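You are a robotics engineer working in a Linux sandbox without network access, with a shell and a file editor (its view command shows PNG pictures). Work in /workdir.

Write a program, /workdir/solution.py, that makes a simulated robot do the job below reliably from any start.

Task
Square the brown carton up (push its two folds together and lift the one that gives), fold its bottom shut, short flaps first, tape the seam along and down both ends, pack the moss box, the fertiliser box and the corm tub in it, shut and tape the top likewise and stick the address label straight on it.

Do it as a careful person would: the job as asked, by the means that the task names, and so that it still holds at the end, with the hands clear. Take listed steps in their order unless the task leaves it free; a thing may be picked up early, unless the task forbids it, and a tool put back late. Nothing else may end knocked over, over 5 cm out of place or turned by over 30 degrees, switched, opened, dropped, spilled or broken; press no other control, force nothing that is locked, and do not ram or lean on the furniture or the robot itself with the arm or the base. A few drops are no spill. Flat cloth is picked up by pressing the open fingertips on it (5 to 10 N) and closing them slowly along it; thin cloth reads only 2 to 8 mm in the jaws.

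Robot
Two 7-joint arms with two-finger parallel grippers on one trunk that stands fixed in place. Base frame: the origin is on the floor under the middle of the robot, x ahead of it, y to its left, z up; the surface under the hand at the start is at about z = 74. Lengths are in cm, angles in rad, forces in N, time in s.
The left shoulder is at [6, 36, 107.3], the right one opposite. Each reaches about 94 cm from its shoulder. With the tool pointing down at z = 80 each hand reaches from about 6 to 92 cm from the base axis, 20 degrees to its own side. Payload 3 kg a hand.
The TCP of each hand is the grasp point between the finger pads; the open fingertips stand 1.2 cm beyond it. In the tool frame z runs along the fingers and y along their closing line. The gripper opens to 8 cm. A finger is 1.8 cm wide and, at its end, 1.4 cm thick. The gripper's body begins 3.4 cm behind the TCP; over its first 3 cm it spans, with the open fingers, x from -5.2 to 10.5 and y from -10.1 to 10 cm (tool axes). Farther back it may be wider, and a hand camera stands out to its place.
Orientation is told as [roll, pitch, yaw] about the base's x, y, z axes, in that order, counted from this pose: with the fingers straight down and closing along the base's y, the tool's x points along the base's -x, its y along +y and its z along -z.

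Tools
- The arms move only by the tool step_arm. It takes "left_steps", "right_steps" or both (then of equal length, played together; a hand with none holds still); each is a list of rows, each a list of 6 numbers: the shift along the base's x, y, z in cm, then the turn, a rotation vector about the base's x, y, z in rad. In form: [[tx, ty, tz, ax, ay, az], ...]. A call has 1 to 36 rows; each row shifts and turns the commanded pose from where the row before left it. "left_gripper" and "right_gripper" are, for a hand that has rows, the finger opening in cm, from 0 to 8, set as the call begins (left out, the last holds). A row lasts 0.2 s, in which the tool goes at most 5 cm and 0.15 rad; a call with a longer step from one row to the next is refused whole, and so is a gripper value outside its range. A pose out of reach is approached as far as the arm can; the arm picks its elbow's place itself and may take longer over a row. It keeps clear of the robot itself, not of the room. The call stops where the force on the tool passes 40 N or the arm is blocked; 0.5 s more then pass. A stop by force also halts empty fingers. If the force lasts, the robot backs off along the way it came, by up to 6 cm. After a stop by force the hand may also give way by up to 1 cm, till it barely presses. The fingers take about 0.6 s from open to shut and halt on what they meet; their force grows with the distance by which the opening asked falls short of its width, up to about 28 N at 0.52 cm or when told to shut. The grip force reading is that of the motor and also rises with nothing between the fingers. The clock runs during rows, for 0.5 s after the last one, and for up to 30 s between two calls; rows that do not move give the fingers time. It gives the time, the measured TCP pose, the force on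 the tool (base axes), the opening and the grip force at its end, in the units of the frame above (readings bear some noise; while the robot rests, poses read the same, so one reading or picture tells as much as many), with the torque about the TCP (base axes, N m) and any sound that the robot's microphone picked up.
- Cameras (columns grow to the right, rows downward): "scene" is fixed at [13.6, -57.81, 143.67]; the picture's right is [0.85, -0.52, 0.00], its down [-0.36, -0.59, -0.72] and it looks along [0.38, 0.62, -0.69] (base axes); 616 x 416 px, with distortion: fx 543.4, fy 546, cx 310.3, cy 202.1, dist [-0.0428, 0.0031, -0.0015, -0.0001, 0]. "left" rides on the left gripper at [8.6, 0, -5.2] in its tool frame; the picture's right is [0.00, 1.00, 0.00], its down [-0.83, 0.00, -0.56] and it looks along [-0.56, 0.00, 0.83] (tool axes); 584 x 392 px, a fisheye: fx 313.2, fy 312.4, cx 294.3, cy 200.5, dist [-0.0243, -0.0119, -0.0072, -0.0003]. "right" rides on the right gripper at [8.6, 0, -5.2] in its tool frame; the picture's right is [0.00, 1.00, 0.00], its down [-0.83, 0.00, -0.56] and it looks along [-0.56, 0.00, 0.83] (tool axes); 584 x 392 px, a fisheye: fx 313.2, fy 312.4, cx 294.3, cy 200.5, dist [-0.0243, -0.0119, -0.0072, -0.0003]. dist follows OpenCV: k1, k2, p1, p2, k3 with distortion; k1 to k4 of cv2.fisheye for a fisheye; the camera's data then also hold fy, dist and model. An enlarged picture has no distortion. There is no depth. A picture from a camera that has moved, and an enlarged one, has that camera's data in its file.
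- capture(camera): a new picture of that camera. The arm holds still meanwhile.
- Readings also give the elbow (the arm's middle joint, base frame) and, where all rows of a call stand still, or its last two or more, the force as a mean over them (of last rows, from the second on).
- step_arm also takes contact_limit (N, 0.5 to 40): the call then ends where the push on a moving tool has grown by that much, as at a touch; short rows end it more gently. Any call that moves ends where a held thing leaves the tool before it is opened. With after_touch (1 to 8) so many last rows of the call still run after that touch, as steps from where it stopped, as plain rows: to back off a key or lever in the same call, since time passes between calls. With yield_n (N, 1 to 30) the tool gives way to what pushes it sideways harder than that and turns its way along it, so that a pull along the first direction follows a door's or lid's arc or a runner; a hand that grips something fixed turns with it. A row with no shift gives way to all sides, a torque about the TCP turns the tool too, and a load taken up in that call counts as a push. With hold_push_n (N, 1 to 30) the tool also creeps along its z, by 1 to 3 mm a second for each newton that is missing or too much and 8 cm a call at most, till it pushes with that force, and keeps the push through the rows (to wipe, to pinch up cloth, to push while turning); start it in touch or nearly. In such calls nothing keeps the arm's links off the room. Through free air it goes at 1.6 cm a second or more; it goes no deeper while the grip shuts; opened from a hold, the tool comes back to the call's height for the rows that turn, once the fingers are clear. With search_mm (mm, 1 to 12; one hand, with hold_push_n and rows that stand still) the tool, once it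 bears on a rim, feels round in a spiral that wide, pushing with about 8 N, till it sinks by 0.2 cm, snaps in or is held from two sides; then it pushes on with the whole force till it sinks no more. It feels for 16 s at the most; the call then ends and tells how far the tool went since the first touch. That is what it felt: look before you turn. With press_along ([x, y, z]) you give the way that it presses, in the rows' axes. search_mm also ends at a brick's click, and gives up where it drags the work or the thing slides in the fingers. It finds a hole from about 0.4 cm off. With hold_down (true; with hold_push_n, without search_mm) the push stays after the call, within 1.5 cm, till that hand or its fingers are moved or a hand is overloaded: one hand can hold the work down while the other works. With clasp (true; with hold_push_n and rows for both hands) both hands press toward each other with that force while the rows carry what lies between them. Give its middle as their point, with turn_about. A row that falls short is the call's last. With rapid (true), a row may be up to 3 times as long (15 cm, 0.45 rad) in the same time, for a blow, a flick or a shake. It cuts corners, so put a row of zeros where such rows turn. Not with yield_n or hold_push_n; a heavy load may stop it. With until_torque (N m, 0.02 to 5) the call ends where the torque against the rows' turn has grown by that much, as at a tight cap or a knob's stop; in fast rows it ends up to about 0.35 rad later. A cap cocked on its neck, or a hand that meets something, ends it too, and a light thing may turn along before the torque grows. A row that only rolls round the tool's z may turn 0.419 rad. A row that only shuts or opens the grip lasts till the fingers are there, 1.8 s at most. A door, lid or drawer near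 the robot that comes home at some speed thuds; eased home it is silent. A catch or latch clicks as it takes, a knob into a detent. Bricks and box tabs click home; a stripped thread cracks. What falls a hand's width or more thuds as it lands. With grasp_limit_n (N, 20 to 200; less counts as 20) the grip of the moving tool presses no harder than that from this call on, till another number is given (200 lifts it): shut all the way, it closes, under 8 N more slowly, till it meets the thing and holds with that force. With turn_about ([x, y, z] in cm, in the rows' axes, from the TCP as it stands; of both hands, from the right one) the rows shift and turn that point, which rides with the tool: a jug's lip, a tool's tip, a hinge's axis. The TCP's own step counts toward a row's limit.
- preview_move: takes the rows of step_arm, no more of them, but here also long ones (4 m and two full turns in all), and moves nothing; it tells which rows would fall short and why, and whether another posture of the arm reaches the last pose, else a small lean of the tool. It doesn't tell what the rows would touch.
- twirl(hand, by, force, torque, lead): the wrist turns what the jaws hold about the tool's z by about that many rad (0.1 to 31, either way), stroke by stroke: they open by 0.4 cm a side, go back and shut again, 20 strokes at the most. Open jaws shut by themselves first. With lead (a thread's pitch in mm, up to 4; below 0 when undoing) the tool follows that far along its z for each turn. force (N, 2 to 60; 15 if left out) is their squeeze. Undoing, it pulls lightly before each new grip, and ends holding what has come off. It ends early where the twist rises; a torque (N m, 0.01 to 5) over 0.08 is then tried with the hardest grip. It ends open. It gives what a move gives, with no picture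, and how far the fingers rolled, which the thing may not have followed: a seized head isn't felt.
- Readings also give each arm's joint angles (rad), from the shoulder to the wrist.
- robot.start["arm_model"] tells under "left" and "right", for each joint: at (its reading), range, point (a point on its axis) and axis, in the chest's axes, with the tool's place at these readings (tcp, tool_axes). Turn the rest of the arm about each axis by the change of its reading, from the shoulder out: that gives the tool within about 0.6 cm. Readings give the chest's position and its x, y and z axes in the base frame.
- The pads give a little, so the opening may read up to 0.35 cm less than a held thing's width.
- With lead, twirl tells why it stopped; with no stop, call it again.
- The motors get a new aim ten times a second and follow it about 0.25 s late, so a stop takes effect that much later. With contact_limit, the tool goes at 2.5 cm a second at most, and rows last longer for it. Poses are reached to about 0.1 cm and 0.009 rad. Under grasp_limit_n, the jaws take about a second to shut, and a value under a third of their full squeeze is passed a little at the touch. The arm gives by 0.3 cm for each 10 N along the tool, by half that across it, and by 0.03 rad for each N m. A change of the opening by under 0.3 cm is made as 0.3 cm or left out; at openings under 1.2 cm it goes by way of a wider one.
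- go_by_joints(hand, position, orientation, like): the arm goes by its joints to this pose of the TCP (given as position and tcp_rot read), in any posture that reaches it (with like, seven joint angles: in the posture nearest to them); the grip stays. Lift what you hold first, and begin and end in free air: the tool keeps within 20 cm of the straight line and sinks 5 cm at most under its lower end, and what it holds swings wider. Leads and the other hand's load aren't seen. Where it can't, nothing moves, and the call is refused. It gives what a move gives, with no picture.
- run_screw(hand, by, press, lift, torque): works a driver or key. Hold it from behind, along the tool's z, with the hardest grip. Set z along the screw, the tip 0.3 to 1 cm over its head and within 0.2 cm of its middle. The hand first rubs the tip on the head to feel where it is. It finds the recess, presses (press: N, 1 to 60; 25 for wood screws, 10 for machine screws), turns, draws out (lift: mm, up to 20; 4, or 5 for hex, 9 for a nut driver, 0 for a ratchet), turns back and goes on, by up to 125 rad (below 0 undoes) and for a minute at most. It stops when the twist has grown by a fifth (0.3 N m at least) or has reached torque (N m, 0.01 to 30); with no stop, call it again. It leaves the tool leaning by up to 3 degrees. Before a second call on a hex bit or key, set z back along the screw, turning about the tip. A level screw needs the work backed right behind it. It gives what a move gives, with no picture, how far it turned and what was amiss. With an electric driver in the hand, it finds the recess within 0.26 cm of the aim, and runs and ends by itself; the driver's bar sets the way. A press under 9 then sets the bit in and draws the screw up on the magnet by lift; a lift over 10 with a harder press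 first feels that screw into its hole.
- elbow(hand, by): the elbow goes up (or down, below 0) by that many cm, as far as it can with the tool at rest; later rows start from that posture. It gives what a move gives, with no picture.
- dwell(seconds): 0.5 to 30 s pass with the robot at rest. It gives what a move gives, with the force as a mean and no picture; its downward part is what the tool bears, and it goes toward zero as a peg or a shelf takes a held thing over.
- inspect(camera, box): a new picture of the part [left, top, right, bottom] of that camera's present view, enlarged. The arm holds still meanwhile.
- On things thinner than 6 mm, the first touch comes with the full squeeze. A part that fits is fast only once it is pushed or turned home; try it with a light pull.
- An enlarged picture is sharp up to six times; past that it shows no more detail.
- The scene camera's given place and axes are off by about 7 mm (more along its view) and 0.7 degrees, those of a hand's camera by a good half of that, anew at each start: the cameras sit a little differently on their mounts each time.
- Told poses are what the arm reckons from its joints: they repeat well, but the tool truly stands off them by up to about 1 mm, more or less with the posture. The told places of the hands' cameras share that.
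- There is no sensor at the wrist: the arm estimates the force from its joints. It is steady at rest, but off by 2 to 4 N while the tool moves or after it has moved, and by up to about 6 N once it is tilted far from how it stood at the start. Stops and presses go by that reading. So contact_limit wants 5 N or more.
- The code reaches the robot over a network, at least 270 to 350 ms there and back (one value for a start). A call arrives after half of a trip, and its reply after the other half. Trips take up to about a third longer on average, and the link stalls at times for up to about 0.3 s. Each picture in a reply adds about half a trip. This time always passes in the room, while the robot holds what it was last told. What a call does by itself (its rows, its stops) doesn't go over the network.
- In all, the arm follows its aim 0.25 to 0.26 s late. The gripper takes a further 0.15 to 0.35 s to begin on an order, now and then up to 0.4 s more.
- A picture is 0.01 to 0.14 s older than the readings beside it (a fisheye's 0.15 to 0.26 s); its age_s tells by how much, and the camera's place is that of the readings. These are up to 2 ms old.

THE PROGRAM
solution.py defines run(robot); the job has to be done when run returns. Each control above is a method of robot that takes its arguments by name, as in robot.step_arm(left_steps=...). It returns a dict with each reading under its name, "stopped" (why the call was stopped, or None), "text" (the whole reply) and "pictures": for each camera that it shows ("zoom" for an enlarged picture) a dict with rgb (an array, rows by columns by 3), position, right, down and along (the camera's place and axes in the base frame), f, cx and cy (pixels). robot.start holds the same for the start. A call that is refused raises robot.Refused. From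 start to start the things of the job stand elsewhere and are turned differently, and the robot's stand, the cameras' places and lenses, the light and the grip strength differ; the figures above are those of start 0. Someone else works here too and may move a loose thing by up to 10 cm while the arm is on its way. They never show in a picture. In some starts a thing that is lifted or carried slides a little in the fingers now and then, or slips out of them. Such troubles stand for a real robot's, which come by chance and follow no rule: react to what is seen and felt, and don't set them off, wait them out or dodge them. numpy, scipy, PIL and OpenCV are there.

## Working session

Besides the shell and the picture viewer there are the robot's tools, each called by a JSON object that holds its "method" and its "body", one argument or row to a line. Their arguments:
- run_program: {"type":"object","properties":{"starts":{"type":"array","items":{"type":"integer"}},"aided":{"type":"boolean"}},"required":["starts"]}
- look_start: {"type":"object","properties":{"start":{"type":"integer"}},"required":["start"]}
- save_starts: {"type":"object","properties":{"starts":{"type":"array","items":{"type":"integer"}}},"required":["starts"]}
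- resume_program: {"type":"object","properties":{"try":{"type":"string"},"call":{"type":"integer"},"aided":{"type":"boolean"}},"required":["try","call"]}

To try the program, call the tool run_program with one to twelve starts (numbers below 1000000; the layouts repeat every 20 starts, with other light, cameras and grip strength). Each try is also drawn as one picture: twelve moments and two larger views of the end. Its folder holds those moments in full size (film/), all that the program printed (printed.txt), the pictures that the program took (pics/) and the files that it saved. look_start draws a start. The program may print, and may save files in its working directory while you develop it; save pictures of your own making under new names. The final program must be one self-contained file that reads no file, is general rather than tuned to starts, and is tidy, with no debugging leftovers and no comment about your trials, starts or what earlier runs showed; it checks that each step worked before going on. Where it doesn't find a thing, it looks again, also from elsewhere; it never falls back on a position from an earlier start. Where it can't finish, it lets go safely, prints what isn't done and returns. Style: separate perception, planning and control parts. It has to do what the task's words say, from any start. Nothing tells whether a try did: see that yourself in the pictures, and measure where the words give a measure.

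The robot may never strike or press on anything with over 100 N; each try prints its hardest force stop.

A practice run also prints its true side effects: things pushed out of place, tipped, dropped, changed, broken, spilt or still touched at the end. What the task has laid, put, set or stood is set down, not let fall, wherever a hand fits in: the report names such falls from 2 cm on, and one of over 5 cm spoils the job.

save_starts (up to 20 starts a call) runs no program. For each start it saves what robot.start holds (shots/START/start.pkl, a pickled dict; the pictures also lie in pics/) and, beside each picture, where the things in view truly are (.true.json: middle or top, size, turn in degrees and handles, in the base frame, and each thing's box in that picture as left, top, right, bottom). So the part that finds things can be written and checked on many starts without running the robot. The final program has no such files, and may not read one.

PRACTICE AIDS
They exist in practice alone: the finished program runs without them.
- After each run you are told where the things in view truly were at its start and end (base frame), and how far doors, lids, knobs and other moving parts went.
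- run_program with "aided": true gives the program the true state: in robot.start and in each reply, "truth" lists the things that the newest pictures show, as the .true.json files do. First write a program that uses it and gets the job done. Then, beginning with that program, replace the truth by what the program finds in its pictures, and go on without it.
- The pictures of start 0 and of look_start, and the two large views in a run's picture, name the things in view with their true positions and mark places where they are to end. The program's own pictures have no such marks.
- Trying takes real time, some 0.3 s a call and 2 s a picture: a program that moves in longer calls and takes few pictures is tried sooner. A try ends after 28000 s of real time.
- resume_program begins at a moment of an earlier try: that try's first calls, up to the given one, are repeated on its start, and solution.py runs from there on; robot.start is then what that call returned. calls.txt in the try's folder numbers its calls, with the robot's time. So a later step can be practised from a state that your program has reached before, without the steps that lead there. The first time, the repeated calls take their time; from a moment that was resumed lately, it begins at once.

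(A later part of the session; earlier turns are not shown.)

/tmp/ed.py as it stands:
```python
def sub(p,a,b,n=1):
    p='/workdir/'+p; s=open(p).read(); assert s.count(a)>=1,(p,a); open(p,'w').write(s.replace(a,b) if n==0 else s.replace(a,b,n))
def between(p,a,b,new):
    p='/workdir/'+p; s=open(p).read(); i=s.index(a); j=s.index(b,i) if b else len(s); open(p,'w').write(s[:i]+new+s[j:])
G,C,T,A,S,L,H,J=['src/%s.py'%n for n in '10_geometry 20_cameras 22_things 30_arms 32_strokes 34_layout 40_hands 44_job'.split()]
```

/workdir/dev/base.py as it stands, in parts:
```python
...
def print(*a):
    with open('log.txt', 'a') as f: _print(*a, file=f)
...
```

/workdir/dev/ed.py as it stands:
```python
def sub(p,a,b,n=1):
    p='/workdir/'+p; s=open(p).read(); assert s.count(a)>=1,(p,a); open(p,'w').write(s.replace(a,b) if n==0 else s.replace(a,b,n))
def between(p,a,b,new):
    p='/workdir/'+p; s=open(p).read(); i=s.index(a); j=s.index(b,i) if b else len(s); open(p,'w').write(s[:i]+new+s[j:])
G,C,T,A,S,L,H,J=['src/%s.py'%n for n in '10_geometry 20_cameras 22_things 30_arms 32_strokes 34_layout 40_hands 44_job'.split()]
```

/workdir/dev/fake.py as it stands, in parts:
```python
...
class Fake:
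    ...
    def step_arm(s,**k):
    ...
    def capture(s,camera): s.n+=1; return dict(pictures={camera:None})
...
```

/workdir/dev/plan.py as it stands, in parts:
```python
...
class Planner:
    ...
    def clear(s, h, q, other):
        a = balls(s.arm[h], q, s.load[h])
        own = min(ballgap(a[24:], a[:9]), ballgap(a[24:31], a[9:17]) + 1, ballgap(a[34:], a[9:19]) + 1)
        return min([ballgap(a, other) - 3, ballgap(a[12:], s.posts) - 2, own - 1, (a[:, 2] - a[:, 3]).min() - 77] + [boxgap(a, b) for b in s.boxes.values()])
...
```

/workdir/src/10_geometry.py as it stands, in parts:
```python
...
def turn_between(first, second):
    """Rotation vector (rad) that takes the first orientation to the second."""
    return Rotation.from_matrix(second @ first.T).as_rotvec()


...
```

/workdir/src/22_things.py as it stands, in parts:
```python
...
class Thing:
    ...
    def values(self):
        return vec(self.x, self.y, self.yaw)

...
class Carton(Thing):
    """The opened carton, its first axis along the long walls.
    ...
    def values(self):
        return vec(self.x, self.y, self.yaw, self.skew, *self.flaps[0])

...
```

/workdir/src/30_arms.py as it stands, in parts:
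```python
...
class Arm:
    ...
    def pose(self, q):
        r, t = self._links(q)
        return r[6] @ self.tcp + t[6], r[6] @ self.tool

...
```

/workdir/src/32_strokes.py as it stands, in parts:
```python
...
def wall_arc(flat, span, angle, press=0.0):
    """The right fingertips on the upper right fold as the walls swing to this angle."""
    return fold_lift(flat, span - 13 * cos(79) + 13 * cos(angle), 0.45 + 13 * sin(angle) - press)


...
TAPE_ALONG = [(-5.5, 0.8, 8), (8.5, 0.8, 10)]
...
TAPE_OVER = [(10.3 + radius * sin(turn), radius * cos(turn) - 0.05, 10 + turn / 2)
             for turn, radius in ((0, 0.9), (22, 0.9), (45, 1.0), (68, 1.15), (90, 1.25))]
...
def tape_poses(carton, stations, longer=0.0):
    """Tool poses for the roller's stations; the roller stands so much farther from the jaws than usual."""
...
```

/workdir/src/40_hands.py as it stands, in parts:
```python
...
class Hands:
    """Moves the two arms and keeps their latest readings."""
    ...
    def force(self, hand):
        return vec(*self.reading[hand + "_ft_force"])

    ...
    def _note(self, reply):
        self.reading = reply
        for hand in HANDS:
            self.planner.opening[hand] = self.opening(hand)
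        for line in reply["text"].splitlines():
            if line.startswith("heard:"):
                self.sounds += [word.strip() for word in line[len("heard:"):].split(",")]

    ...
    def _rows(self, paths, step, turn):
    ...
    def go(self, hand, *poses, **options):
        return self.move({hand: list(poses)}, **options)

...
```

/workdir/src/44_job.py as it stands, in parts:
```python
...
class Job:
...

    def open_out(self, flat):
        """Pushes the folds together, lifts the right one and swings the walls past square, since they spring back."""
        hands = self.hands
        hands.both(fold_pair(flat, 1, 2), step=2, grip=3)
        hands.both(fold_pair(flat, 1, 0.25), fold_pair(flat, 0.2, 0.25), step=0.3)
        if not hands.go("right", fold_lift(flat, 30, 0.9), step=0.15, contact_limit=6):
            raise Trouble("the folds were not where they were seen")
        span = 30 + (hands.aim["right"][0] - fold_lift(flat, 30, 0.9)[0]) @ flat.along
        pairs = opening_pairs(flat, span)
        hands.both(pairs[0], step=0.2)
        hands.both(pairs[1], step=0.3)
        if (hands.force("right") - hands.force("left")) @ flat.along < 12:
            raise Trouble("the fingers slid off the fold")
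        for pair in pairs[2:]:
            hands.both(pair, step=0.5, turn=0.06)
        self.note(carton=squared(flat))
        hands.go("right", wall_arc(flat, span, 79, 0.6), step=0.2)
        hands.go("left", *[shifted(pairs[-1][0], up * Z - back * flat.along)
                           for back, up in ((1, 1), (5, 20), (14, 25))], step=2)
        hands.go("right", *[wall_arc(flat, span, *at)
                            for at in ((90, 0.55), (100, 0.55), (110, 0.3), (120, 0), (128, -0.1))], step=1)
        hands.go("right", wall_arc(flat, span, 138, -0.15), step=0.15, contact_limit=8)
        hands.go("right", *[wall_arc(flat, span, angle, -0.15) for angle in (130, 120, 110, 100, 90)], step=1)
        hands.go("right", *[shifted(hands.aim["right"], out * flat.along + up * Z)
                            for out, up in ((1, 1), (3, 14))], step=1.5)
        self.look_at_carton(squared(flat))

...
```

View /workdir/runs/108_start208/film.png

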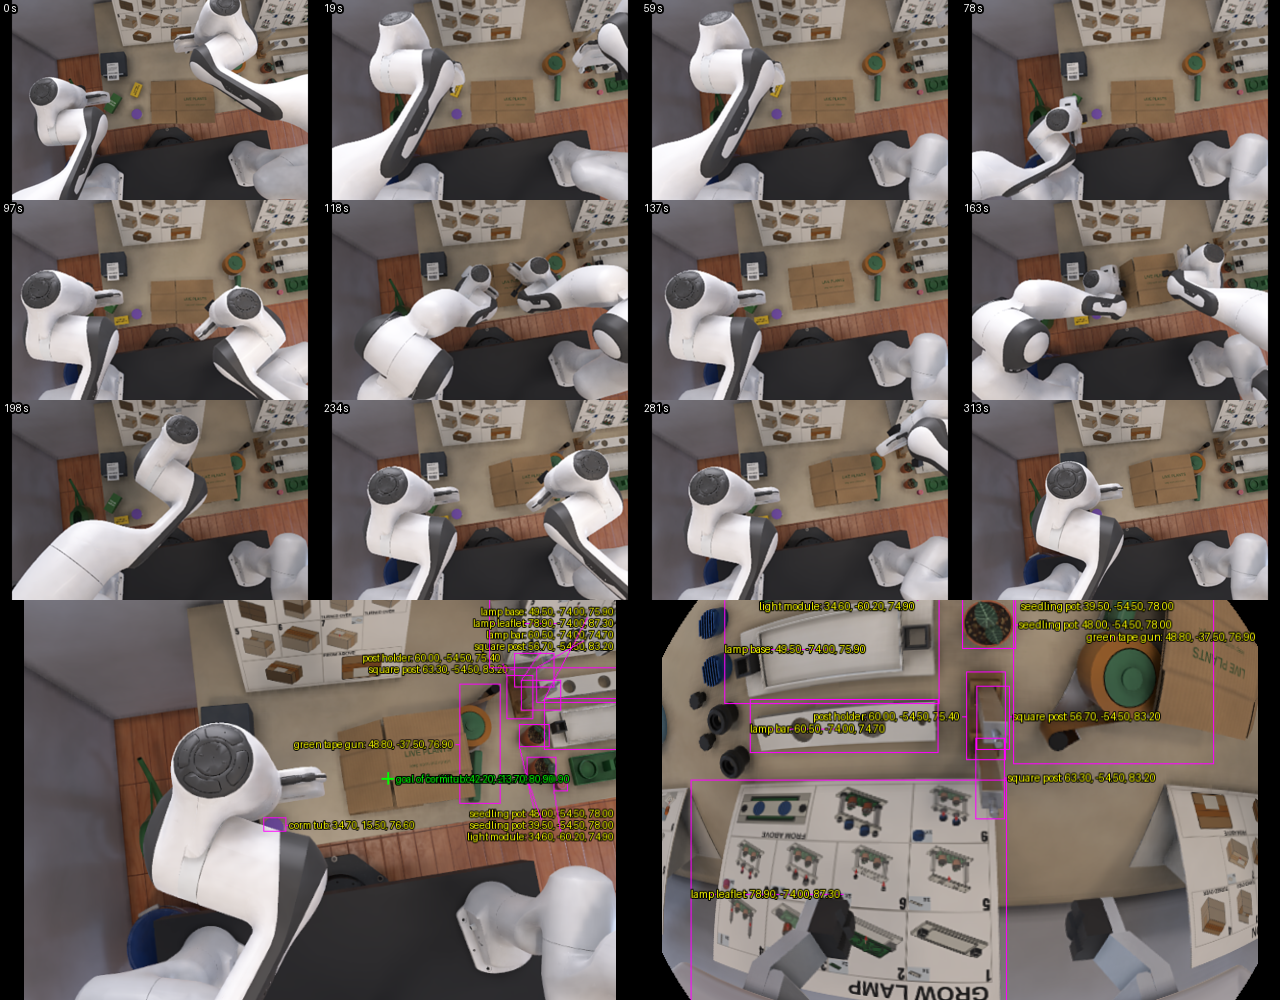

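```bash
cd /workdir && sed -n 73,84p runs/108_start208/calls.txt | tr '\n' ';'; STRICT=1 ./build 2; cat dev/tail.py | head -90
```

```text
73 163.5 s step_arm;74 165.1 s step_arm;75 166.7 s step_arm;76 168.7 s step_arm;77 170.9 s step_arm;78 175.3 s step_arm;79 180.1 s step_arm;80 182.3 s step_arm;81 186.7 s step_arm;82 191.4 s step_arm;83 194.8 s go_by_joints;84 197.9 s go_by_joints;smoke ok


# ---------------- DEV TAIL ----------------
import os, pickle, sys, traceback, base64, time as _time
_L=open('log.txt','w')
def log(*a):
    _L.write(' '.join(map(str,a))+'\n'); _L.flush()
print=lambda *a: log('PRINT',*a)
def _f(v,n=1): return '('+' '.join('%.*f'%(n,x) for x in v)+')'
class _D: n=0; truth={}; shots=[]; fits=[]; last={}; stage=''
class _Proxy:
    def __init__(s,r): s._r=r; s.start=r.start; s.Refused=r.Refused
    def __getattr__(s,name):
        fn=getattr(s._r,name)
        def call(**k):
            try: rep=fn(**k)
            except s._r.Refused as e:
                log('  REFUSED',name,str(e)[:120]); raise
            _D.n+=1
            fr=sys._getframe(1); chain=[]
            while fr:
                if type(fr.f_locals.get('self')).__name__=='Job' or fr.f_code.co_name=='roll': chain.append('%s:%d'%(fr.f_code.co_name,fr.f_lineno-JOB_LINE))
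                fr=fr.f_back
            heard=[l[6:].strip() for l in rep.get('text','').splitlines() if l.startswith('heard:')]
            hs=[h for h in HANDS if h+'_steps' in k or k.get('hand')==h or k.get('camera')==h]
            txt="" if name in("capture","preview_move") else ' '.join('%s%s F%s o%.2f'%(h[0].upper(),_f(rep[h+'_position']),_f(rep[h+'_ft_force'],0),rep[h+'_opening']) for h in (hs or HANDS))
            if name=='go_by_joints': txt+=' q'+_f(rep[hs[0]+'_joint angles'])
            n0=_D.n
            if name in('step_arm','dwell') and chain and any(c.split(':')[0] in PEEK for c in chain[:1+(chain[0][:4]=='roll')]):
                T={}
                for cam in('left','right','scene'):
                    r2=s._r.capture(camera=cam); _D.n+=1; T.update({x['name']:x for x in r2.get('truth') or []})
                    cv2.imwrite('p%d%s.png'%(n0,cam[0]),r2['pictures'][cam]['rgb'][:,:,::-1])
                try: t=true_of(T,Carton(0,0,0)); txt+=' |%s y%.0f %s'%(_f(t[0][:2]),t[1],t[2])
                except Exception: pass
                for nm in PEEK_THINGS:
                    if nm in T: txt+=' |%s%s y%.0f t%s'%(nm[:4],_f(T[nm]['centre']),T[nm]['yaw'],T[nm]['tilt'])
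            if 'M' in PEEK and name!='capture': txt+=' M'+_f(rep[(hs or HANDS)[-1]+'_moment'],2)
            log('  #%d %s %s %s'%(n0,name[:4],'' if not chain else chain[0] if chain[0][:4]!='roll' or len(chain)<2 else chain[1],txt),*(['STOP',rep['stopped'][:70]] if rep.get('stopped') else []),*heard)
            if name=='capture':
                _D.truth=rep.get('truth') or []
                for x in _D.truth:
                    if x['name'] in GOODS or x['name'] in('green tape gun','label feeder','brown carton'):
                        c=vec(*x['centre']); o=_D.last.get(x['name'])
                        if o is not None and np.linalg.norm(c-o)>0.5 and x['name']!='brown carton': log('  MOVED',x['name'],_f(o),'->',_f(c))
                        _D.last[x['name']]=c
            return rep
        return call
_shoot=Hands.shoot
def shoot(s,hand):
    sh=_shoot(s,hand); sh.n=_D.n; sh.truth=_D.truth
    _D.shots.append(dict(n=sh.n,hand=hand,picture=sh.picture,tool=sh.tool,opening=sh.opening,partner=sh.partner,truth=sh.truth,stage=_D.stage)); return sh
Hands.shoot=shoot
def true_of(T,thing):
    g=lambda n:T.get('brown carton '+n); C=lambda x:vec(*x['centre'])
    if isinstance(thing,(Carton,FlatCarton)):
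        e=None
        for n,s in (('front top flap',1),('front bottom flap',-1),('back top flap',-1),('back bottom flap',1)):
            if g(n): e=s*unit(g(n)['axis']); break
        if e is None: return None
        yaw=math.degrees(math.atan2(e[1],e[0])); t=None
        for n in ('left wall','right wall','back wall'):
            if g(n): t=-unit(g(n)['axis'])
        if isinstance(thing,FlatCarton): m=C(T['brown carton'])+6.5*e
        elif g('left wall') and g('right wall'): m=(C(g('left wall'))+C(g('right wall')))/2
        elif 'brown carton' in T and g('back wall'): m=(C(T['brown carton'])+C(g('back wall')))/2
        else: return None
        fl=' '.join(b[0].upper()+','.join('%d'%round(g(a+' '+b+' flap')['now']) if g(a+' '+b+' flap') else '?' for a in('left','right','front','back')) for b in('top','bottom'))
        return m,yaw,'z%.1f w%s %s'%(m[2],g('left wall') and round(g('left wall')['now']),fl),180
    name={Gun:'green tape gun',Feeder:'label feeder',Label:'address label'}.get(type(thing)) or thing.name
    if name not in T: return None
    x=T[name]; yaw=x['yaw']+(90 if x['size'][0]<x['size'][1] or isinstance(thing,Feeder) else 0)
    return C(x),yaw,'z%.1f tilt%s'%(x['centre'][2],x['tilt']),360 if isinstance(thing,Gun) else 90 if isinstance(thing,Feeder) else 180
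_fit=fit_outline
def fit_outline(views,colour,guesses,*a,**k):
    r=_fit(views,colour,guesses,*a,**k)
    T={x['name']:x for v in views for x in v.shot.truth}; th=r or guesses[0]
    try: t=true_of(T,th)
    except Exception as e: t=None
    txt=''
    if t: d=vec(th.x,th.y,0)-t[0]; txt='ERR %.2f %.2f %.1f | %s'%(d@th.along,d@th.side,wrap(th.yaw-t[1],t[3]),t[2])
    log('  FIT',type(th).__name__,getattr(th,'name','')[:4],'None' if r is None else _f(th.values()),'v%d'%len(views),txt)
    _D.fits.append(dict(ns=[v.shot.n for v in views],colour=colour,guesses=[(type(g).__name__,dict(g.__dict__)) for g in guesses],a=a,k=k,stage=_D.stage))
    return r
_share=coloured_share
def coloured_share(views,colour,points):
    r=_share(views,colour,points); log('  SHARE',colour,'%.2f'%r); return r
_unt=untaped_parts
def untaped_parts(c,views):
    prof=[]
```

{"method": "run_program", "body": {
  "starts": [208],
  "aided": true
}}

```text
start 208: the program ran to its end; ended at 212 s after 96 calls; force stops 0; side effects: none; picture: runs/109_start208/film.png
truly, at the start (base frame, cm): brown carton middle [38.4, -1.8, 74.2], turned -97.0 degrees; moss box middle [41.9, 27.0, 76.0], turned 51.0 degrees; brown carton inside top [34.4, -1.3, 80.8], turned -97.0 degrees; fertiliser box middle [46.9, 14.4, 75.5], turned 150.0 degrees; corm tub middle [34.7, 15.5, 76.6], turned -114.0 degrees; address label middle [56.6, 24.0, 81.5], turned -94.0 degrees; brown carton back top flap middle [44.6, -15.7, 75.0], turned to 0.0 degrees (shut 90.0, open 0.0); label feeder middle [60.6, 23.7, 77.7], turned -94.0 degrees; brown carton front top flap middle [46.2, -2.8, 74.2], turned to 0.0 degrees (shut 90.0, open 0.0); brown carton left top flap middle [46.2, 0.7,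 74.8], turned to 0.0 degrees (shut 90.0, open 0.0); brown carton back wall middle [36.7, -14.7, 75.0], turned to 178.0 degrees (shut 90.0, open 0.0); carton leaflet middle [80.3, -2.9, 87.3], turned -93.0 degrees; brown carton left wall middle [38.8, 1.7, 74.8], turned to 2.0 degrees (shut 90.0, open 0.0); green tape gun middle [48.8, -37.5, 76.9], turned -14.0 degrees; brown carton back bottom flap middle [28.9, -13.7, 75.0], turned to 0.0 degrees (shut 90.0, open 0.0); brown carton left bottom flap middle [31.4, 2.6, 74.8], turned to 0.0 degrees (shut 90.0, open 0.0)
truly, at the end (base frame, cm): brown carton middle [46.2, -12.4, 74.2], turned -92.0 degrees; moss box middle [41.9, 27.0, 76.0], turned 51.0 degrees; fertiliser box middle [32.8, 23.8, 75.5], turned 90.0 degrees; corm tub middle [34.7, 15.5, 76.6], turned -114.0 degrees; address label middle [56.6, 24.0, 81.5], turned -94.0 degrees; square post middle [56.7, -54.5, 83.2], turned -90.0 degrees; square post middle [63.3, -54.5, 83.2], turned -90.0 degrees; seedling pot middle [48.0, -54.5, 78.0], turned -170.0 degrees; post holder middle [60.0, -54.5, 75.4], turned -90.0 degrees; seedling pot middle [39.5, -54.5, 78.0], turned 170.0 degrees; green tape gun middle [48.8, -37.5, 76.9], turned -14.0 degrees; lamp bar middle [60.5, -74.0, 74.7], turned -90.0 degrees; lamp leaflet middle [78.9, -74.0, 87.3], turned -90.0 degrees; lamp base middle [49.5, -74.0, 75.9], turned -90.0 degrees; brown carton left bottom flap middle [39.0, -2.6, 80.9], turned to 0.0 degrees (shut 90.0, open 0.0); light module middle [34.6, -60.2, 74.9], turned 90.0 degrees
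truly, parts that move: brown carton back top flap turns from 90 (shut) to 0 (open) degrees: 0 at the start, 0 to 0 on the way, 0 at the end; brown carton front top flap turns from 90 (shut) to 0 (open) degrees: 0 at the start, 0 to 0.3 on the way, 0.3 at the end; brown carton left top flap turns from 90 (shut) to 0 (open) degrees: 0 at the start, 0 to 0 on the way, 0 at the end; brown carton back wall turns from 90 (shut) to 0 (open) degrees: 178 at the start, 45 to 178 on the way, 96.2 at the end; brown carton left wall turns from 90 (shut) to 0 (open) degrees: 2 at the start, 2 to 135 on the way, 83.8 at the end; brown carton back bottom flap turns from 90 (shut) to 0 (open) degrees: 0 at the start, 0 to 0 on the way, 0 at the end; brown carton left bottom flap turns from 90 (shut) to 0 (open) degrees: 0 at the start, 0 to 0 on the way, 0 at the end; brown carton front bottom flap turns from 90 (shut) to 0 (open) degrees: 0 at the start, 0 to 0.1 on the way, 0.1 at the end
```

```bash
cd /workdir && grep -A32 "still_there" runs/109_start208/log.txt | tail -36 | cut -c1-150; cd runs; for d in 0{8,9}*_start*; do [ -f $d/log.txt ] && grep "open_out" $d/log.txt | sed -n '14p;16p;17p' | awk '{printf "%s %s %s ", $7,$8,$9} END{if(NR)print ""}'; done | head -30
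```

```text
  #59 go_b travel:28 L(46.9 9.5 84.1) F(0 0 2) o4.89 q(0.3 0.3 0.2 2.5 0.0 0.4 -1.1)
  #60 go_b travel:28 R(45.8 -27.4 84.2) F(2 1 0) o5.00 q(1.5 0.3 -1.2 2.7 0.8 0.5 1.2)
  #61 capt still_there:190 
  #62 capt still_there:190 
  FIT FlatCarton  (46.3 -9.1 -91.4) v2 ERR 0.24 0.04 0.3 | z74.2 w2 T0,?,0,0 B0,?,0,0
  #63 step open_out:226 L(46.9 9.5 77.1) F(-0 0 1) o2.98 R(45.7 -27.3 77.0) F(3 0 3) o3.00
  #64 step open_out:227 L(46.8 8.7 75.5) F(-0 1 1) o2.98 R(45.8 -26.6 76.0) F(4 1 0) o3.00
  #65 step open_out:228 R(45.8 -26.1 76.0) F(3 -0 1) o3.00 STOP stopped in row 6 (right hand): the force on the tool changed by as muc
  #66 step open_out:232 L(46.9 8.7 75.4) F(1 17 1) o3.00 R(45.8 -26.1 76.0) F(3 -17 1) o3.00
  #67 step open_out:233 L(46.9 8.7 75.4) F(1 17 1) o3.00 R(45.9 -26.1 77.4) F(2 -14 3) o3.00
  #68 step open_out:237 L(46.9 8.4 75.3) F(0 14 1) o3.00 R(45.8 -26.1 78.6) F(1 -12 2) o3.00
  #69 step open_out:237 L(46.9 8.0 75.4) F(0 13 -1) o3.00 R(45.8 -26.1 80.1) F(2 -12 3) o3.00
  #70 step open_out:237 L(46.9 7.1 75.5) F(1 12 -1) o3.00 R(45.9 -26.1 82.2) F(2 -9 4) o3.00
  #71 step open_out:237 L(46.7 5.9 75.7) F(0 9 -0) o2.98 R(45.9 -26.1 84.0) F(0 -6 4) o3.02
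  #72 step open_out:237 L(46.7 4.4 75.8) F(0 8 0) o2.98 R(45.9 -25.9 85.6) F(1 -5 3) o3.01
  #73 step open_out:237 L(46.7 2.5 75.9) F(1 5 -1) o2.98 R(46.0 -25.9 86.9) F(2 -4 4) o3.00
  #74 step open_out:237 L(46.7 0.5 75.9) F(-0 3 1) o2.98 R(45.9 -25.9 87.8) F(0 -1 0) o3.00
  #75 step open_out:237 L(46.6 -1.4 75.9) F(0 5 1) o2.98 R(45.9 -26.1 88.4) F(1 -3 1) o3.01
  #76 step open_out:239 R(46.0 -26.1 88.3) F(-7 -6 26) o3.01
  #77 step open_out:240 L(47.0 12.5 100.8) F(-0 -0 1) o2.98
  #78 step open_out:242 R(46.2 -15.5 85.9) F(1 2 1) o3.00
  #79 step open_out:244 R(46.2 -14.4 84.9) F(1 -1 1) o3.00 STOP stopped in row 12 (right hand): the force on the tool changed by as mu
  #80 step open_out:245 R(45.8 -23.6 88.8) F(4 1 1) o3.00
  #81 step open_out:246 R(45.8 -26.5 102.8) F(2 1 0) o3.00
  #82 go_b park:36 R(56.4 -57.3 107.7) F(2 1 1) o3.00 q(1.4 -0.0 -1.8 2.0 -0.0 1.1 -0.4)
  #83 go_b views_round:52 L(47.0 6.0 95.6) F(-1 1 0) o2.98 q(-0.6 0.2 1.2 2.3 0.0 0.9 -1.1)
  #84 go_b views_round:52 L(47.6 -1.4 107.5) F(-0 -0 0) o2.98 q(0.3 0.0 0.4 2.0 -0.1 1.1 -0.9)
  #85 capt views_round:52 
  #86 go_b views_round:52 L(36.8 -6.1 107.6) F(2 -0 0) o2.98 q(0.4 -0.1 0.5 2.1 0.0 1.1 0.3)
  #87 capt views_round:52 
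  #88 go_b park:36 L(38.0 20.0 112.0) F(-0 2 0) o2.98 q(0.2 -0.6 0.2 2.5 0.1 1.2 0.3)
  #89 go_b views_round:52 R(54.5 -38.4 105.1) F(4 2 2) o3.00 q(0.8 -0.2 -0.9 2.3 -0.0 1.1 -0.9)
  #90 go_b views_round:52 R(46.9 -24.8 107.6) F(3 0 2) o3.00 q(0.2 -0.4 0.0 2.4 -0.0 1.1 -1.3)
  #91 capt views_round:52 
  #92 go_b views_round:52 R(36.4 -19.5 107.5) F(2 0 2) o3.00 q(0.3 -0.6 0.2 2.6 0.1 1.2 -0.2)
  #93 capt views_round:52 
F(-3 -7 18) F(-0 0 2) F(-0 -2 1) 
F(-8 -7 24) F(0 -0 2) F(0 2 4) 
F(-4 -5 18) F(-2 0 2) F(-0 1 3) 
F(-7 -6 22) F(-1 1 1) F(1 -1 -0) 
F(-8 -2 22) F(-1 -1 1) F(-0 1 2) 
F(-3 -6 20) F(0 -1 2) F(0 -1 1) 
F(-2 -2 15) F(2 0 3) F(2 1 3) 
F(-3 -6 17) F(-0 -1 1) F(-0 0 1) 
F(2 -4 19) F(2 0 2) F(1 1 3) 
F(-11 -5 26) F(-1 0 -0) F(0 3 1) 
F(-5 -4 25) F(-1 -0 2) F(-0 -0 4) 
F(-10 -6 24) F(-0 -1 3) F(0 0 3) 
F(0 -5 18) F(0 -1 4) F(1 -2 3) 
F(1 -7 18) F(0 -1 1) F(1 0 2) 
F(-1 -5 16) F(0 -3 2) F(0 -0 3) 
F(-4 -6 22) F(0 -3 -0) F(1 -0 1) 
F(-2 -8 17) F(1 -2 1) F(1 0 3) 
F(-3 -6 18) F(-1 1 4) F(-0 2 4) 
F(-0 -6 19) F(-0 1 2) F(0 2 1) 
F(-1 -8 17) F(-1 -1 1) F(0 -0 1) 
F(-5 -6 20) F(-1 -1 2) F(-0 -1 3) 
F(-1 -7 16) F(2 -1 1) F(1 1 4) 
F(-3 -7 16) F(2 2 2) F(2 1 1) 
F(-9 -8 27) F(2 -0 2) F(1 -0 3) 
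F(-2 -4 17) F(-3 -1 2) F(-2 -2 3) 
F(-0 -7 16) F(1 -5 -1) F(-1 -2 1) 
F(-3 -5 18) F(1 1 3) F(1 -0 4) 
F(-6 -5 20) F(-1 -0 0) F(1 0 0) 
F(-7 -5 22) F(0 -1 2) F(-0 1 2) 
F(-7 -6 21) F(0 0 1) F(-1 0 0) 
```

```bash
cd /workdir && cat > solution.py <<'EOF'
import numpy as np
def show(r, tag):
    print(tag, r['left_position'], r['left_ft_force'], r['right_position'], r['right_ft_force'], r['right_moment'], r.get('stopped'))
def run(robot):
    show(robot.start,'start')
    r=robot.capture(camera='right')
    print([(x['name'][13:],x.get('now'),x['centre']) for x in r['truth'] if 'wall' in x['name'] or x['name']=='brown carton'])
    for k in range(3):
        r=robot.step_arm(right_steps=[[0,0,-0.15,0,0,0]]); show(r,'press')
    r=robot.capture(camera='right')
    print([(x['name'][13:],x.get('now'),x['centre']) for x in r['truth'] if 'wall' in x['name'] or x['name']=='brown carton'])
EOF
grep -n "class Carton" -A62 src/22_things.py | head -110
```

```text
163:class Carton(Thing):
164-    """The opened carton, its first axis along the long walls.
165-
166-    It lies on a long wall, stands on its flaps or stands on its shut end. For each end (the upper
167-    or near one first) it has the angles of the left, right, near and far flap: 0 is open, 90 shut.
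168-    """
169-    stance: str = "lying"
170-    flaps: tuple = (OPEN, OPEN)
171-    skew: float = 0.0
172-    LONG, SHORT, HIGH, FLAP = 10.35, 6.85, 4.55, 6.5
173-    MIDDLE = {"lying": 80.85, "on flaps": 85.1, "upright": 78.7}
174-
175-    @property
176-    def middle(self):
177-        return self.at(0, 0, self.MIDDLE[self.stance])
178-
179-    def with_flaps(self, *angles):
180-        """The same with the first end's flaps at these angles."""
181-        return replace(self, flaps=(angles, self.flaps[1]))
182-
183-    def values(self):
184-        return vec(self.x, self.y, self.yaw, self.skew, *self.flaps[0])
185-
186-    def steps(self):
187-        return vec(1.0, 1.0, 5.0, 4.0 * (self.stance != "upright"), *[12.0 * (a < 85) for a in self.flaps[0]])
188-
189-    def moved(self, values):
190-        return replace(super().moved(values), skew=values[3]).with_flaps(*values[4:])
191-
192-    def oddness(self, values):
193-        return 0.015 * float(((values[4:] - self.flaps[0]) ** 2).sum())
194-
195-    def _panels(self):
196-        """The body's corners, then each open flap's, as (along, across, towards the first end)."""
197-        panels = [CORNERS * [self.LONG, self.SHORT, self.HIGH]]
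198-        for end, angles in zip((1, -1), self.flaps):
199-            for (axis, sign), angle in zip(((0, -1), (0, 1), (1, -1), (1, 1)), angles):
200-                if angle < 85:
201-                    out, width = (self.LONG, self.SHORT - 0.5) if axis == 0 else (self.SHORT, self.LONG - 0.3)
202-                    hinge = self.HIGH - 0.35 * (axis == 0)
203-                    panel = np.array([[sign * (out - r * sin(angle)), w, end * (hinge + r * cos(angle))]
204-                                      for r in (0, self.FLAP) for w in (-width, width)])
205-                    panels.append(panel[:, [axis, 1 - axis, 2]])
206-        return panels
207-
208-    def solids(self):
209-        second, third = (Z, -self.side) if self.stance == "lying" else (self.side, Z)
210-        axes = np.array([self.along, cos(self.skew) * second + sin(self.skew) * self.along, third])
211-        return [self.middle + panel @ axes for panel in self._panels()]
212-
213-    def boxes(self):
214-        frame, boxes = yawed(self.yaw), []
215-        for corners in self.solids():
216-            local = corners @ frame
217-            low, high = local.min(axis=0), local.max(axis=0)
218-            boxes.append(Box(frame @ (low + high) / 2, frame, (high - low) / 2))
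219-        return boxes
220-
221-
222-class Gun(Thing):
223-    """The tape gun lying on its side, its first axis from the handle to the nose."""
224-    HUB = (3.72, 0.92)
225-
```

{"method": "resume_program", "body": {
  "try": "108_start208",
  "call": 75,
  "aided": true
}}

```text
start 208: the program ran to its end; ended at 172 s after 5 calls; force stops 0; side effects: carton right is still touched; carton back is still touched; carton left is still touched; picture: runs/110_start208/film.png
truly, at the start (base frame, cm): brown carton middle [38.4, -1.8, 74.2], turned -97.0 degrees; moss box middle [41.9, 27.0, 76.0], turned 51.0 degrees; brown carton inside top [34.4, -1.3, 80.8], turned -97.0 degrees; fertiliser box middle [46.9, 14.4, 75.5], turned 150.0 degrees; corm tub middle [34.7, 15.5, 76.6], turned -114.0 degrees; address label middle [56.6, 24.0, 81.5], turned -94.0 degrees; brown carton back top flap middle [44.6, -15.7, 75.0], turned to 0.0 degrees (shut 90.0, open 0.0); label feeder middle [60.6, 23.7, 77.7], turned -94.0 degrees; brown carton front top flap middle [46.2, -2.8, 74.2], turned to 0.0 degrees (shut 90.0, open 0.0); brown carton left top flap middle [46.2, 0.7, 74.8], turned to 0.0 degrees (shut 90.0, open 0.0); brown carton back wall middle [36.7, -14.7, 75.0], turned to 178.0 degrees (shut 90.0, open 0.0); carton leaflet middle [80.3, -2.9, 87.3], turned -93.0 degrees; brown carton left wall middle [38.8, 1.7, 74.8], turned to 2.0 degrees (shut 90.0, open 0.0); green tape gun middle [48.8, -37.5, 76.9], turned -14.0 degrees; brown carton back bottom flap middle [28.9, -13.7, 75.0], turned to 0.0 degrees (shut 90.0, open 0.0); brown carton left bottom flap middle [31.4, 2.6, 74.8], turned to 0.0 degrees (shut 90.0, open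 0.0)
truly, at the end (base frame, cm): brown carton middle [46.2, -13.3, 74.6], turned -90.0 degrees; moss box middle [41.9, 27.0, 76.0], turned 51.0 degrees; brown carton inside top [42.3, -13.6, 81.3], turned -90.0 degrees; fertiliser box middle [32.8, 23.8, 75.5], turned 90.0 degrees; corm tub middle [34.7, 15.5, 76.6], turned -114.0 degrees; address label middle [56.6, 24.0, 81.5], turned -94.0 degrees; brown carton left wall middle [46.3, -4.0, 81.7], turned to 84.6 degrees (shut 90.0, open 0.0); brown carton left top flap middle [53.8, -4.1, 81.7], turned to 0.0 degrees (shut 90.0, open 0.0); brown carton left bottom flap middle [38.8, -4.0, 81.7], turned to 0.0 degrees (shut 90.0, open 0.0); brown carton right top flap middle [53.6, -24.4, 80.7], turned to -0.0 degrees (shut 90.0, open 0.0); brown carton back wall middle [46.2, -15.1, 87.9], turned to 95.4 degrees (shut 90.0, open 0.0); brown carton back top flap middle [54.1, -15.2, 87.8], turned to 0.0 degrees (shut 90.0, open 0.0); brown carton back bottom flap middle [38.4, -15.0, 87.9], turned to 0.0 degrees (shut 90.0, open 0.0); brown carton front top flap middle [54.1, -13.4, 74.6], turned to 0.2 degrees (shut 90.0, open 0.0); brown carton front bottom flap middle [38.3, -13.2, 74.6], turned to 0.1 degrees (shut 90.0, open 0.0); green tape gun middle [48.8, -37.5, 76.9], turned -14.0 degrees
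truly, parts that move: brown carton back top flap turns from 90 (shut) to 0 (open) degrees: 0 at the start, 0 to 0 on the way, 0 at the end; brown carton front top flap turns from 90 (shut) to 0 (open) degrees: 0 at the start, 0 to 0.2 on the way, 0.2 at the end; brown carton left top flap turns from 90 (shut) to 0 (open) degrees: 0 at the start, 0 to 0 on the way, 0 at the end; brown carton back wall turns from 90 (shut) to 0 (open) degrees: 178 at the start, 94.9 to 178 on the way, 95.4 at the end; brown carton left wall turns from 90 (shut) to 0 (open) degrees: 2 at the start, 2 to 85.1 on the way, 84.6 at the end; brown carton back bottom flap turns from 90 (shut) to 0 (open) degrees: 0 at the start, 0 to 0 on the way, 0 at the end; brown carton left bottom flap turns from 90 (shut) to 0 (open) degrees: 0 at the start, 0 to 0 on the way, 0 at the end; brown carton front bottom flap turns from 90 (shut) to 0 (open) degrees: 0 at the start, 0 to 0.1 on the way, 0.1 at the end
start [46.46, -1.39, 75.75] [0.5, 4.9, 1.2] [46.05, -25.98, 88.4] [1.6, -2.2, 1.6] [-0.21, 0.12, -0.12] None
[('', None, [46.2, -13.3, 74.7]), ('left wall', 84.6, [46.3, -4.0, 81.8]), ('back wall', 95.4, [46.2, -15.1, 87.9])]
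press [46.45, -1.39, 75.75] [0.4, 4.7, 1.3] [46.06, -26.0, 88.37] [0.4, -2.4, 7.5] [-0.19, 0.25, -0.11] None
press [46.45, -1.39, 75.77] [0.6, 5.0, 1.4] [46.1, -25.98, 88.36] [-0.5, -3.2, 13.5] [-0.14, 0.29, -0.07] None
press [46.43, -1.41, 75.76] [0.8, 4.4, 1.5] [46.17, -26.03, 88.31] [-1.5, -3.7, 17.2] [-0.06, 0.32, -0.05] None
[('', None, [46.2, -13.3, 74.6]), ('left wall', 84.6, [46.3, -4.0, 81.7]), ('back wall', 95.4, [46.2, -15.1, 87.9])]
```

```bash
cd /workdir && python3 - <<'EOF'
exec(open('/workdir/dev/ed.py').read())
sub(J,'''        hands.go("right", wall_arc(flat, span, 79, 0.6), step=0.2)
''','''        self.pin_fold(wall_arc(flat, span, 79, 0.6))
''')
sub(J,'''    def open_out(self, flat):
''','''    def pin_fold(self, pose):
        """Presses the right fingertips on the raised fold till they hold it up alone."""
        unloaded = self.hands.force("right")[2]
        for _ in range(3):
            self.hands.go("right", pose, step=0.15, contact_limit=15)
            if self.hands.force("right")[2] - unloaded > 10:
                return

    def open_out(self, flat):
''')
EOF
sed -n 450,494p src/44_job.py; sed -n 222,262p src/22_things.py; sed -n 168,183p src/32_strokes.py; awk '$1>=176 && $1<=215' runs/108_start202/calls.txt | tr '\n' ';' | sed 's/ s / /g'
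```

```text
    def hold_shut(self, carton):
        """The left hand presses both long flaps down at once."""
        hands = self.hands
        self.travel("left", "hold shut", seam_holder(carton, 9), seam_holder(carton, 0))
        hands.go("left", seam_holder(carton, 5), step=1.5, grip=8)
        hands.go("left", seam_holder(carton, 0.6), step=0.3)
        hands.go("left", seam_holder(carton, -0.9), step=0.2)
        self.note(carton=carton.with_flaps(*SHUT))

    def drag_gun(self, gun, goal):
        """Presses on the lying gun's hub and slides it to the goal."""
        hands, turn = self.hands, np.clip(wrap(goal.yaw - gun.yaw), -60, 60)
        goal = replace(goal, yaw=gun.yaw + turn)
        self.travel("right", "overhead", gun_drag(gun, 8, 0), gun_drag(gun, 0, 0), gun_drag(goal, 0, turn))
        hands.go("right", gun_drag(gun, 1, 0), step=2, grip=4)
        hands.go("right", gun_drag(gun, -0.5, 0), step=0.1, contact_limit=7)
        depth = hands.aim["right"][0][2] - gun_drag(gun, 0, 0)[0][2] - 0.35
        hands.go("right", *[gun_drag(blend(gun, goal, k / 6), depth, turn * k / 6) for k in range(7)],
                 step=0.7, turn=0.05)
        hands.go("right", gun_drag(goal, 8, turn), step=2)
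        self.note(gun=goal)

    def hover_over_gun(self):
        """Brings the right hand over the gun, which is first slid back if it has fallen where it cannot be gripped."""
        home = self.gun_home or self.world.gun
        for turn, distance in ((30, 30), (-10, 38), (30, 30), (60, 44), (30, 30)):
            views = self.eyes.look("right",
                                   viewpoint(self.world.gun.at(-3, 0, 77), self.world.gun.yaw + turn, 65, distance))
            gun = views and find_gun(views, self.world.gun)
            if not gun:
                continue
            self.note(gun=gun)
            try:
                self.travel("right", "overhead", gun_grip(gun, 9), gun_grip(gun))
                if hand_gap(gun_grip(gun), replace(self.world, gun=None).boxes()) < 0:
                    raise NoWay("there is no room to grip the tape gun")
            except NoWay:
                self.drag_gun(gun, home)
                continue
            seen = fit_outline(self.eyes.look("right"), "green", [gun], 20, whole=0.2)
            if seen and seen.near(gun, 0.8, 4):
                return gun
        raise Trouble("the tape gun was not found")

class Gun(Thing):
    """The tape gun lying on its side, its first axis from the handle to the nose."""
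    HUB = (3.72, 0.92)

    def solids(self):
        handle = upright_box(*self.at(-8.7, -1.72, 0)[:2], self.yaw, 12.4, 2.1, 2.9, floor=75.45)
        return [handle.corners(), disc(self.at(*self.HUB, 79.4), 3.65)]

    def boxes(self):
        parts = [(-8.7, -1.7, 12.8, 2.2, 4.5), (*self.HUB, 10.8, 4.6, 5.6), (*self.HUB, 4.6, 10.8, 5.6),
                 (*self.HUB, 8.4, 8.4, 5.8), (11.5, -4.0, 8.2, 4.4, 5.5)]
        return [upright_box(*self.at(u, v, 0)[:2], self.yaw, *size) for u, v, *size in parts]


class Feeder(Thing):
    """The label feeder, its first axis from the peel bar to the back."""

    def solids(self):
        return [self.boxes()[0].corners()]

    def boxes(self):
        label = self.label()
        return [upright_box(self.x, self.y, self.yaw, 11.8, 12.0, 7.5),
                upright_box(label.x, label.y, self.yaw, Label.LENGTH, Label.WIDTH, 7.5)]

    def label(self):
        """Where it offers its label."""
        return Label(*self.at(-3.95, 0, 0)[:2], self.yaw)


@dataclass
class Label(Thing):
    """The flat label, its first axis along its length."""
    z: float = 81.5
    LENGTH, WIDTH = 8.6, 5.6

    def boxes(self):
        return [upright_box(self.x, self.y, self.yaw, self.LENGTH, self.WIDTH, 0.0, floor=self.z)]


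@dataclass


def holder_change(carton):
    """The left hand's way from the seam to where it waits for the gun to pass."""
    return [seam_holder(carton, 3, 5, -2, 20), seam_holder(carton, 4, 2, -6, 10), end_holder(carton, 4, -8)]


# The gun is gripped next to its roll, with the hand tilted so that the handle rests against the camera.
GUN_GRIP, GUN_TILT, GUN_WIDTH = vec(-4.2, -1.72, 0.0), 17.0, 2.2
GUN_AXES = np.column_stack([(-cos(GUN_TILT), 0, sin(GUN_TILT)), Y, (-sin(GUN_TILT), 0, -cos(GUN_TILT))])
ROLLER = GUN_AXES @ vec(18.35, -3.28, 0.0)
GUN_BALLS = placed(np.array(
    row_of_balls((-14, -1.7, 0), (-3, -1.7, 0), 1.6, 6) + row_of_balls((14.2, -5, -1.7), (14.2, -5, 1.7), 1.3, 3)
    + row_of_balls((-2, -2, -1.3), (12, -3.5, -1.3), 1.6, 7)
    + [np.r_[point, 2.9] for point in disc(vec(*Gun.HUB, 0), 3)[::3]]), (-GUN_AXES @ GUN_GRIP, GUN_AXES))

176 408.1 step_arm;177 410.1 step_arm;178 412.0 step_arm;179 413.4 go_by_joints;180 414.7 go_by_joints;181 417.2 go_by_joints;182 419.8 go_by_joints;183 421.9 go_by_joints;184 423.6 go_by_joints;185 425.1 go_by_joints;186 426.4 go_by_joints;187 427.8 step_arm;188 431.6 step_arm;189 434.1 step_arm;190 436.2 go_by_joints;191 438.4 go_by_joints;192 440.1 step_arm;193 441.2 step_arm;194 442.2 step_arm;195 444.8 step_arm;196 448.6 step_arm;197 451.2 step_arm;198 453.0 step_arm;199 456.0 step_arm;200 461.8 step_arm;201 463.2 step_arm;202 466.1 step_arm;203 474.1 step_arm;204 479.2 step_arm;205 481.4 step_arm;206 485.6 step_arm;207 490.5 step_arm;208 492.4 go_by_joints;209 494.3 go_by_joints;210 497.1 go_by_joints;211 498.9 go_by_joints;212 500.5 go_by_joints;213 502.9 go_by_joints;214 505.1 go_by_joints;215 505.3 capture;
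```

View /workdir/runs/108_start202/film.png

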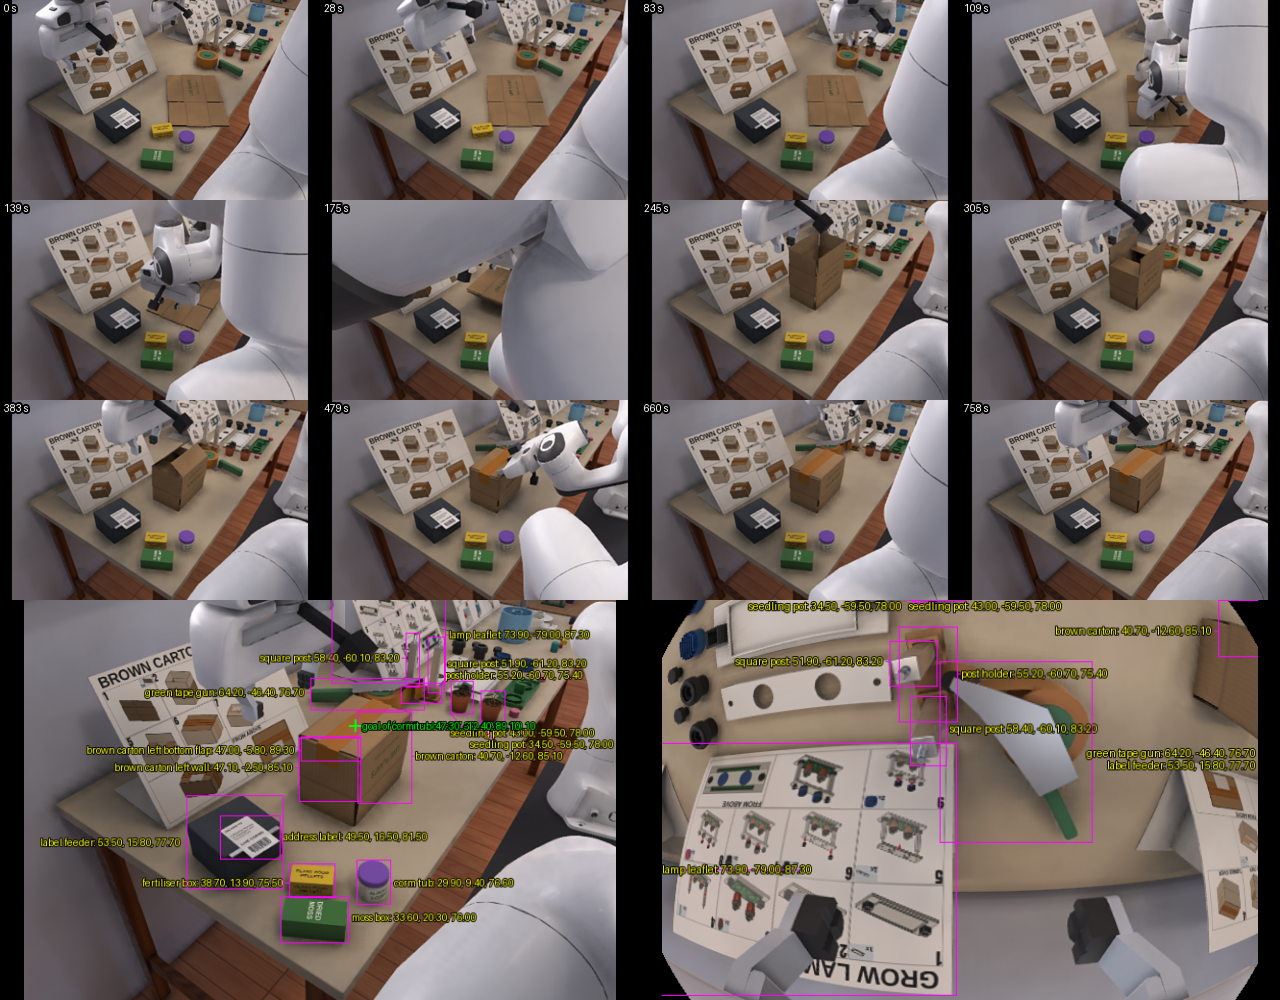

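```bash
cd /workdir && sed -n 213,226p src/32_strokes.py; cat > /tmp/x1.py <<'EOF'

def run(robot):
    hands=Hands(robot)
    p,R=hands.pose('right')
    c0=Carton(0,0,-90,'on flaps'); p0,R0=tape_poses(c0,TAPE_ALONG[-1:])[0]
    yaw=-90+math.degrees(turn_between(R0,R)[2])
    c=Carton(0,0,yaw,'on flaps'); p0,R0=tape_poses(c,TAPE_ALONG[-1:])[0]
    c=Carton(*(p-p0)[:2],yaw,'on flaps')
    hands.aim['right']=tape_poses(c,TAPE_ALONG[-1:])[0]
    print('carton',c.values()[:3],'dz',(p-p0)[2],hands.reading['right_grip_force'])
    def show(tag):
        r=hands.reading; print(tag,r['right_position'],r['right_ft_force'],r['right_moment'],r['right_opening'],r['right_grip_force'],r['left_ft_force'],hands.sounds); hands.sounds.clear()
    show('start')
    rows=hands._rows({'right':tape_poses(c,TAPE_OVER)},0.3,0.04)['right']
    print(len(rows))
    for k in range(0,len(rows),3):
        hands._note(robot.step_arm(right_steps=rows[k:k+3])); show(k+3)
        if hands.reading['stopped']: print(hands.reading['stopped']); break
    robot.capture(camera='left'); robot.capture(camera='scene')
EOF
cat src/*.py /tmp/x1.py > solution.py
```

```text
def tape_poses(carton, stations, longer=0.0):
    """Tool poses for the roller's stations; the roller stands so much farther from the jaws than usual."""
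    poses = []
    for along, height, lean in stations:
        nose = -cos(lean) * Z - sin(lean) * carton.along
        roll = sin(lean) * Z - cos(lean) * carton.along
        tool = np.column_stack([nose, roll, np.cross(nose, roll)]) @ GUN_AXES.T
        poses.append((seam_point(carton, along, height) - tool @ ROLLER - longer * nose, tool))
    return poses


# Where along the carton each of the goods goes; those at the same place are piled up.
PACKING = {"moss box": 4.0, "fertiliser box": 4.0, "corm tub": -4.0}
```

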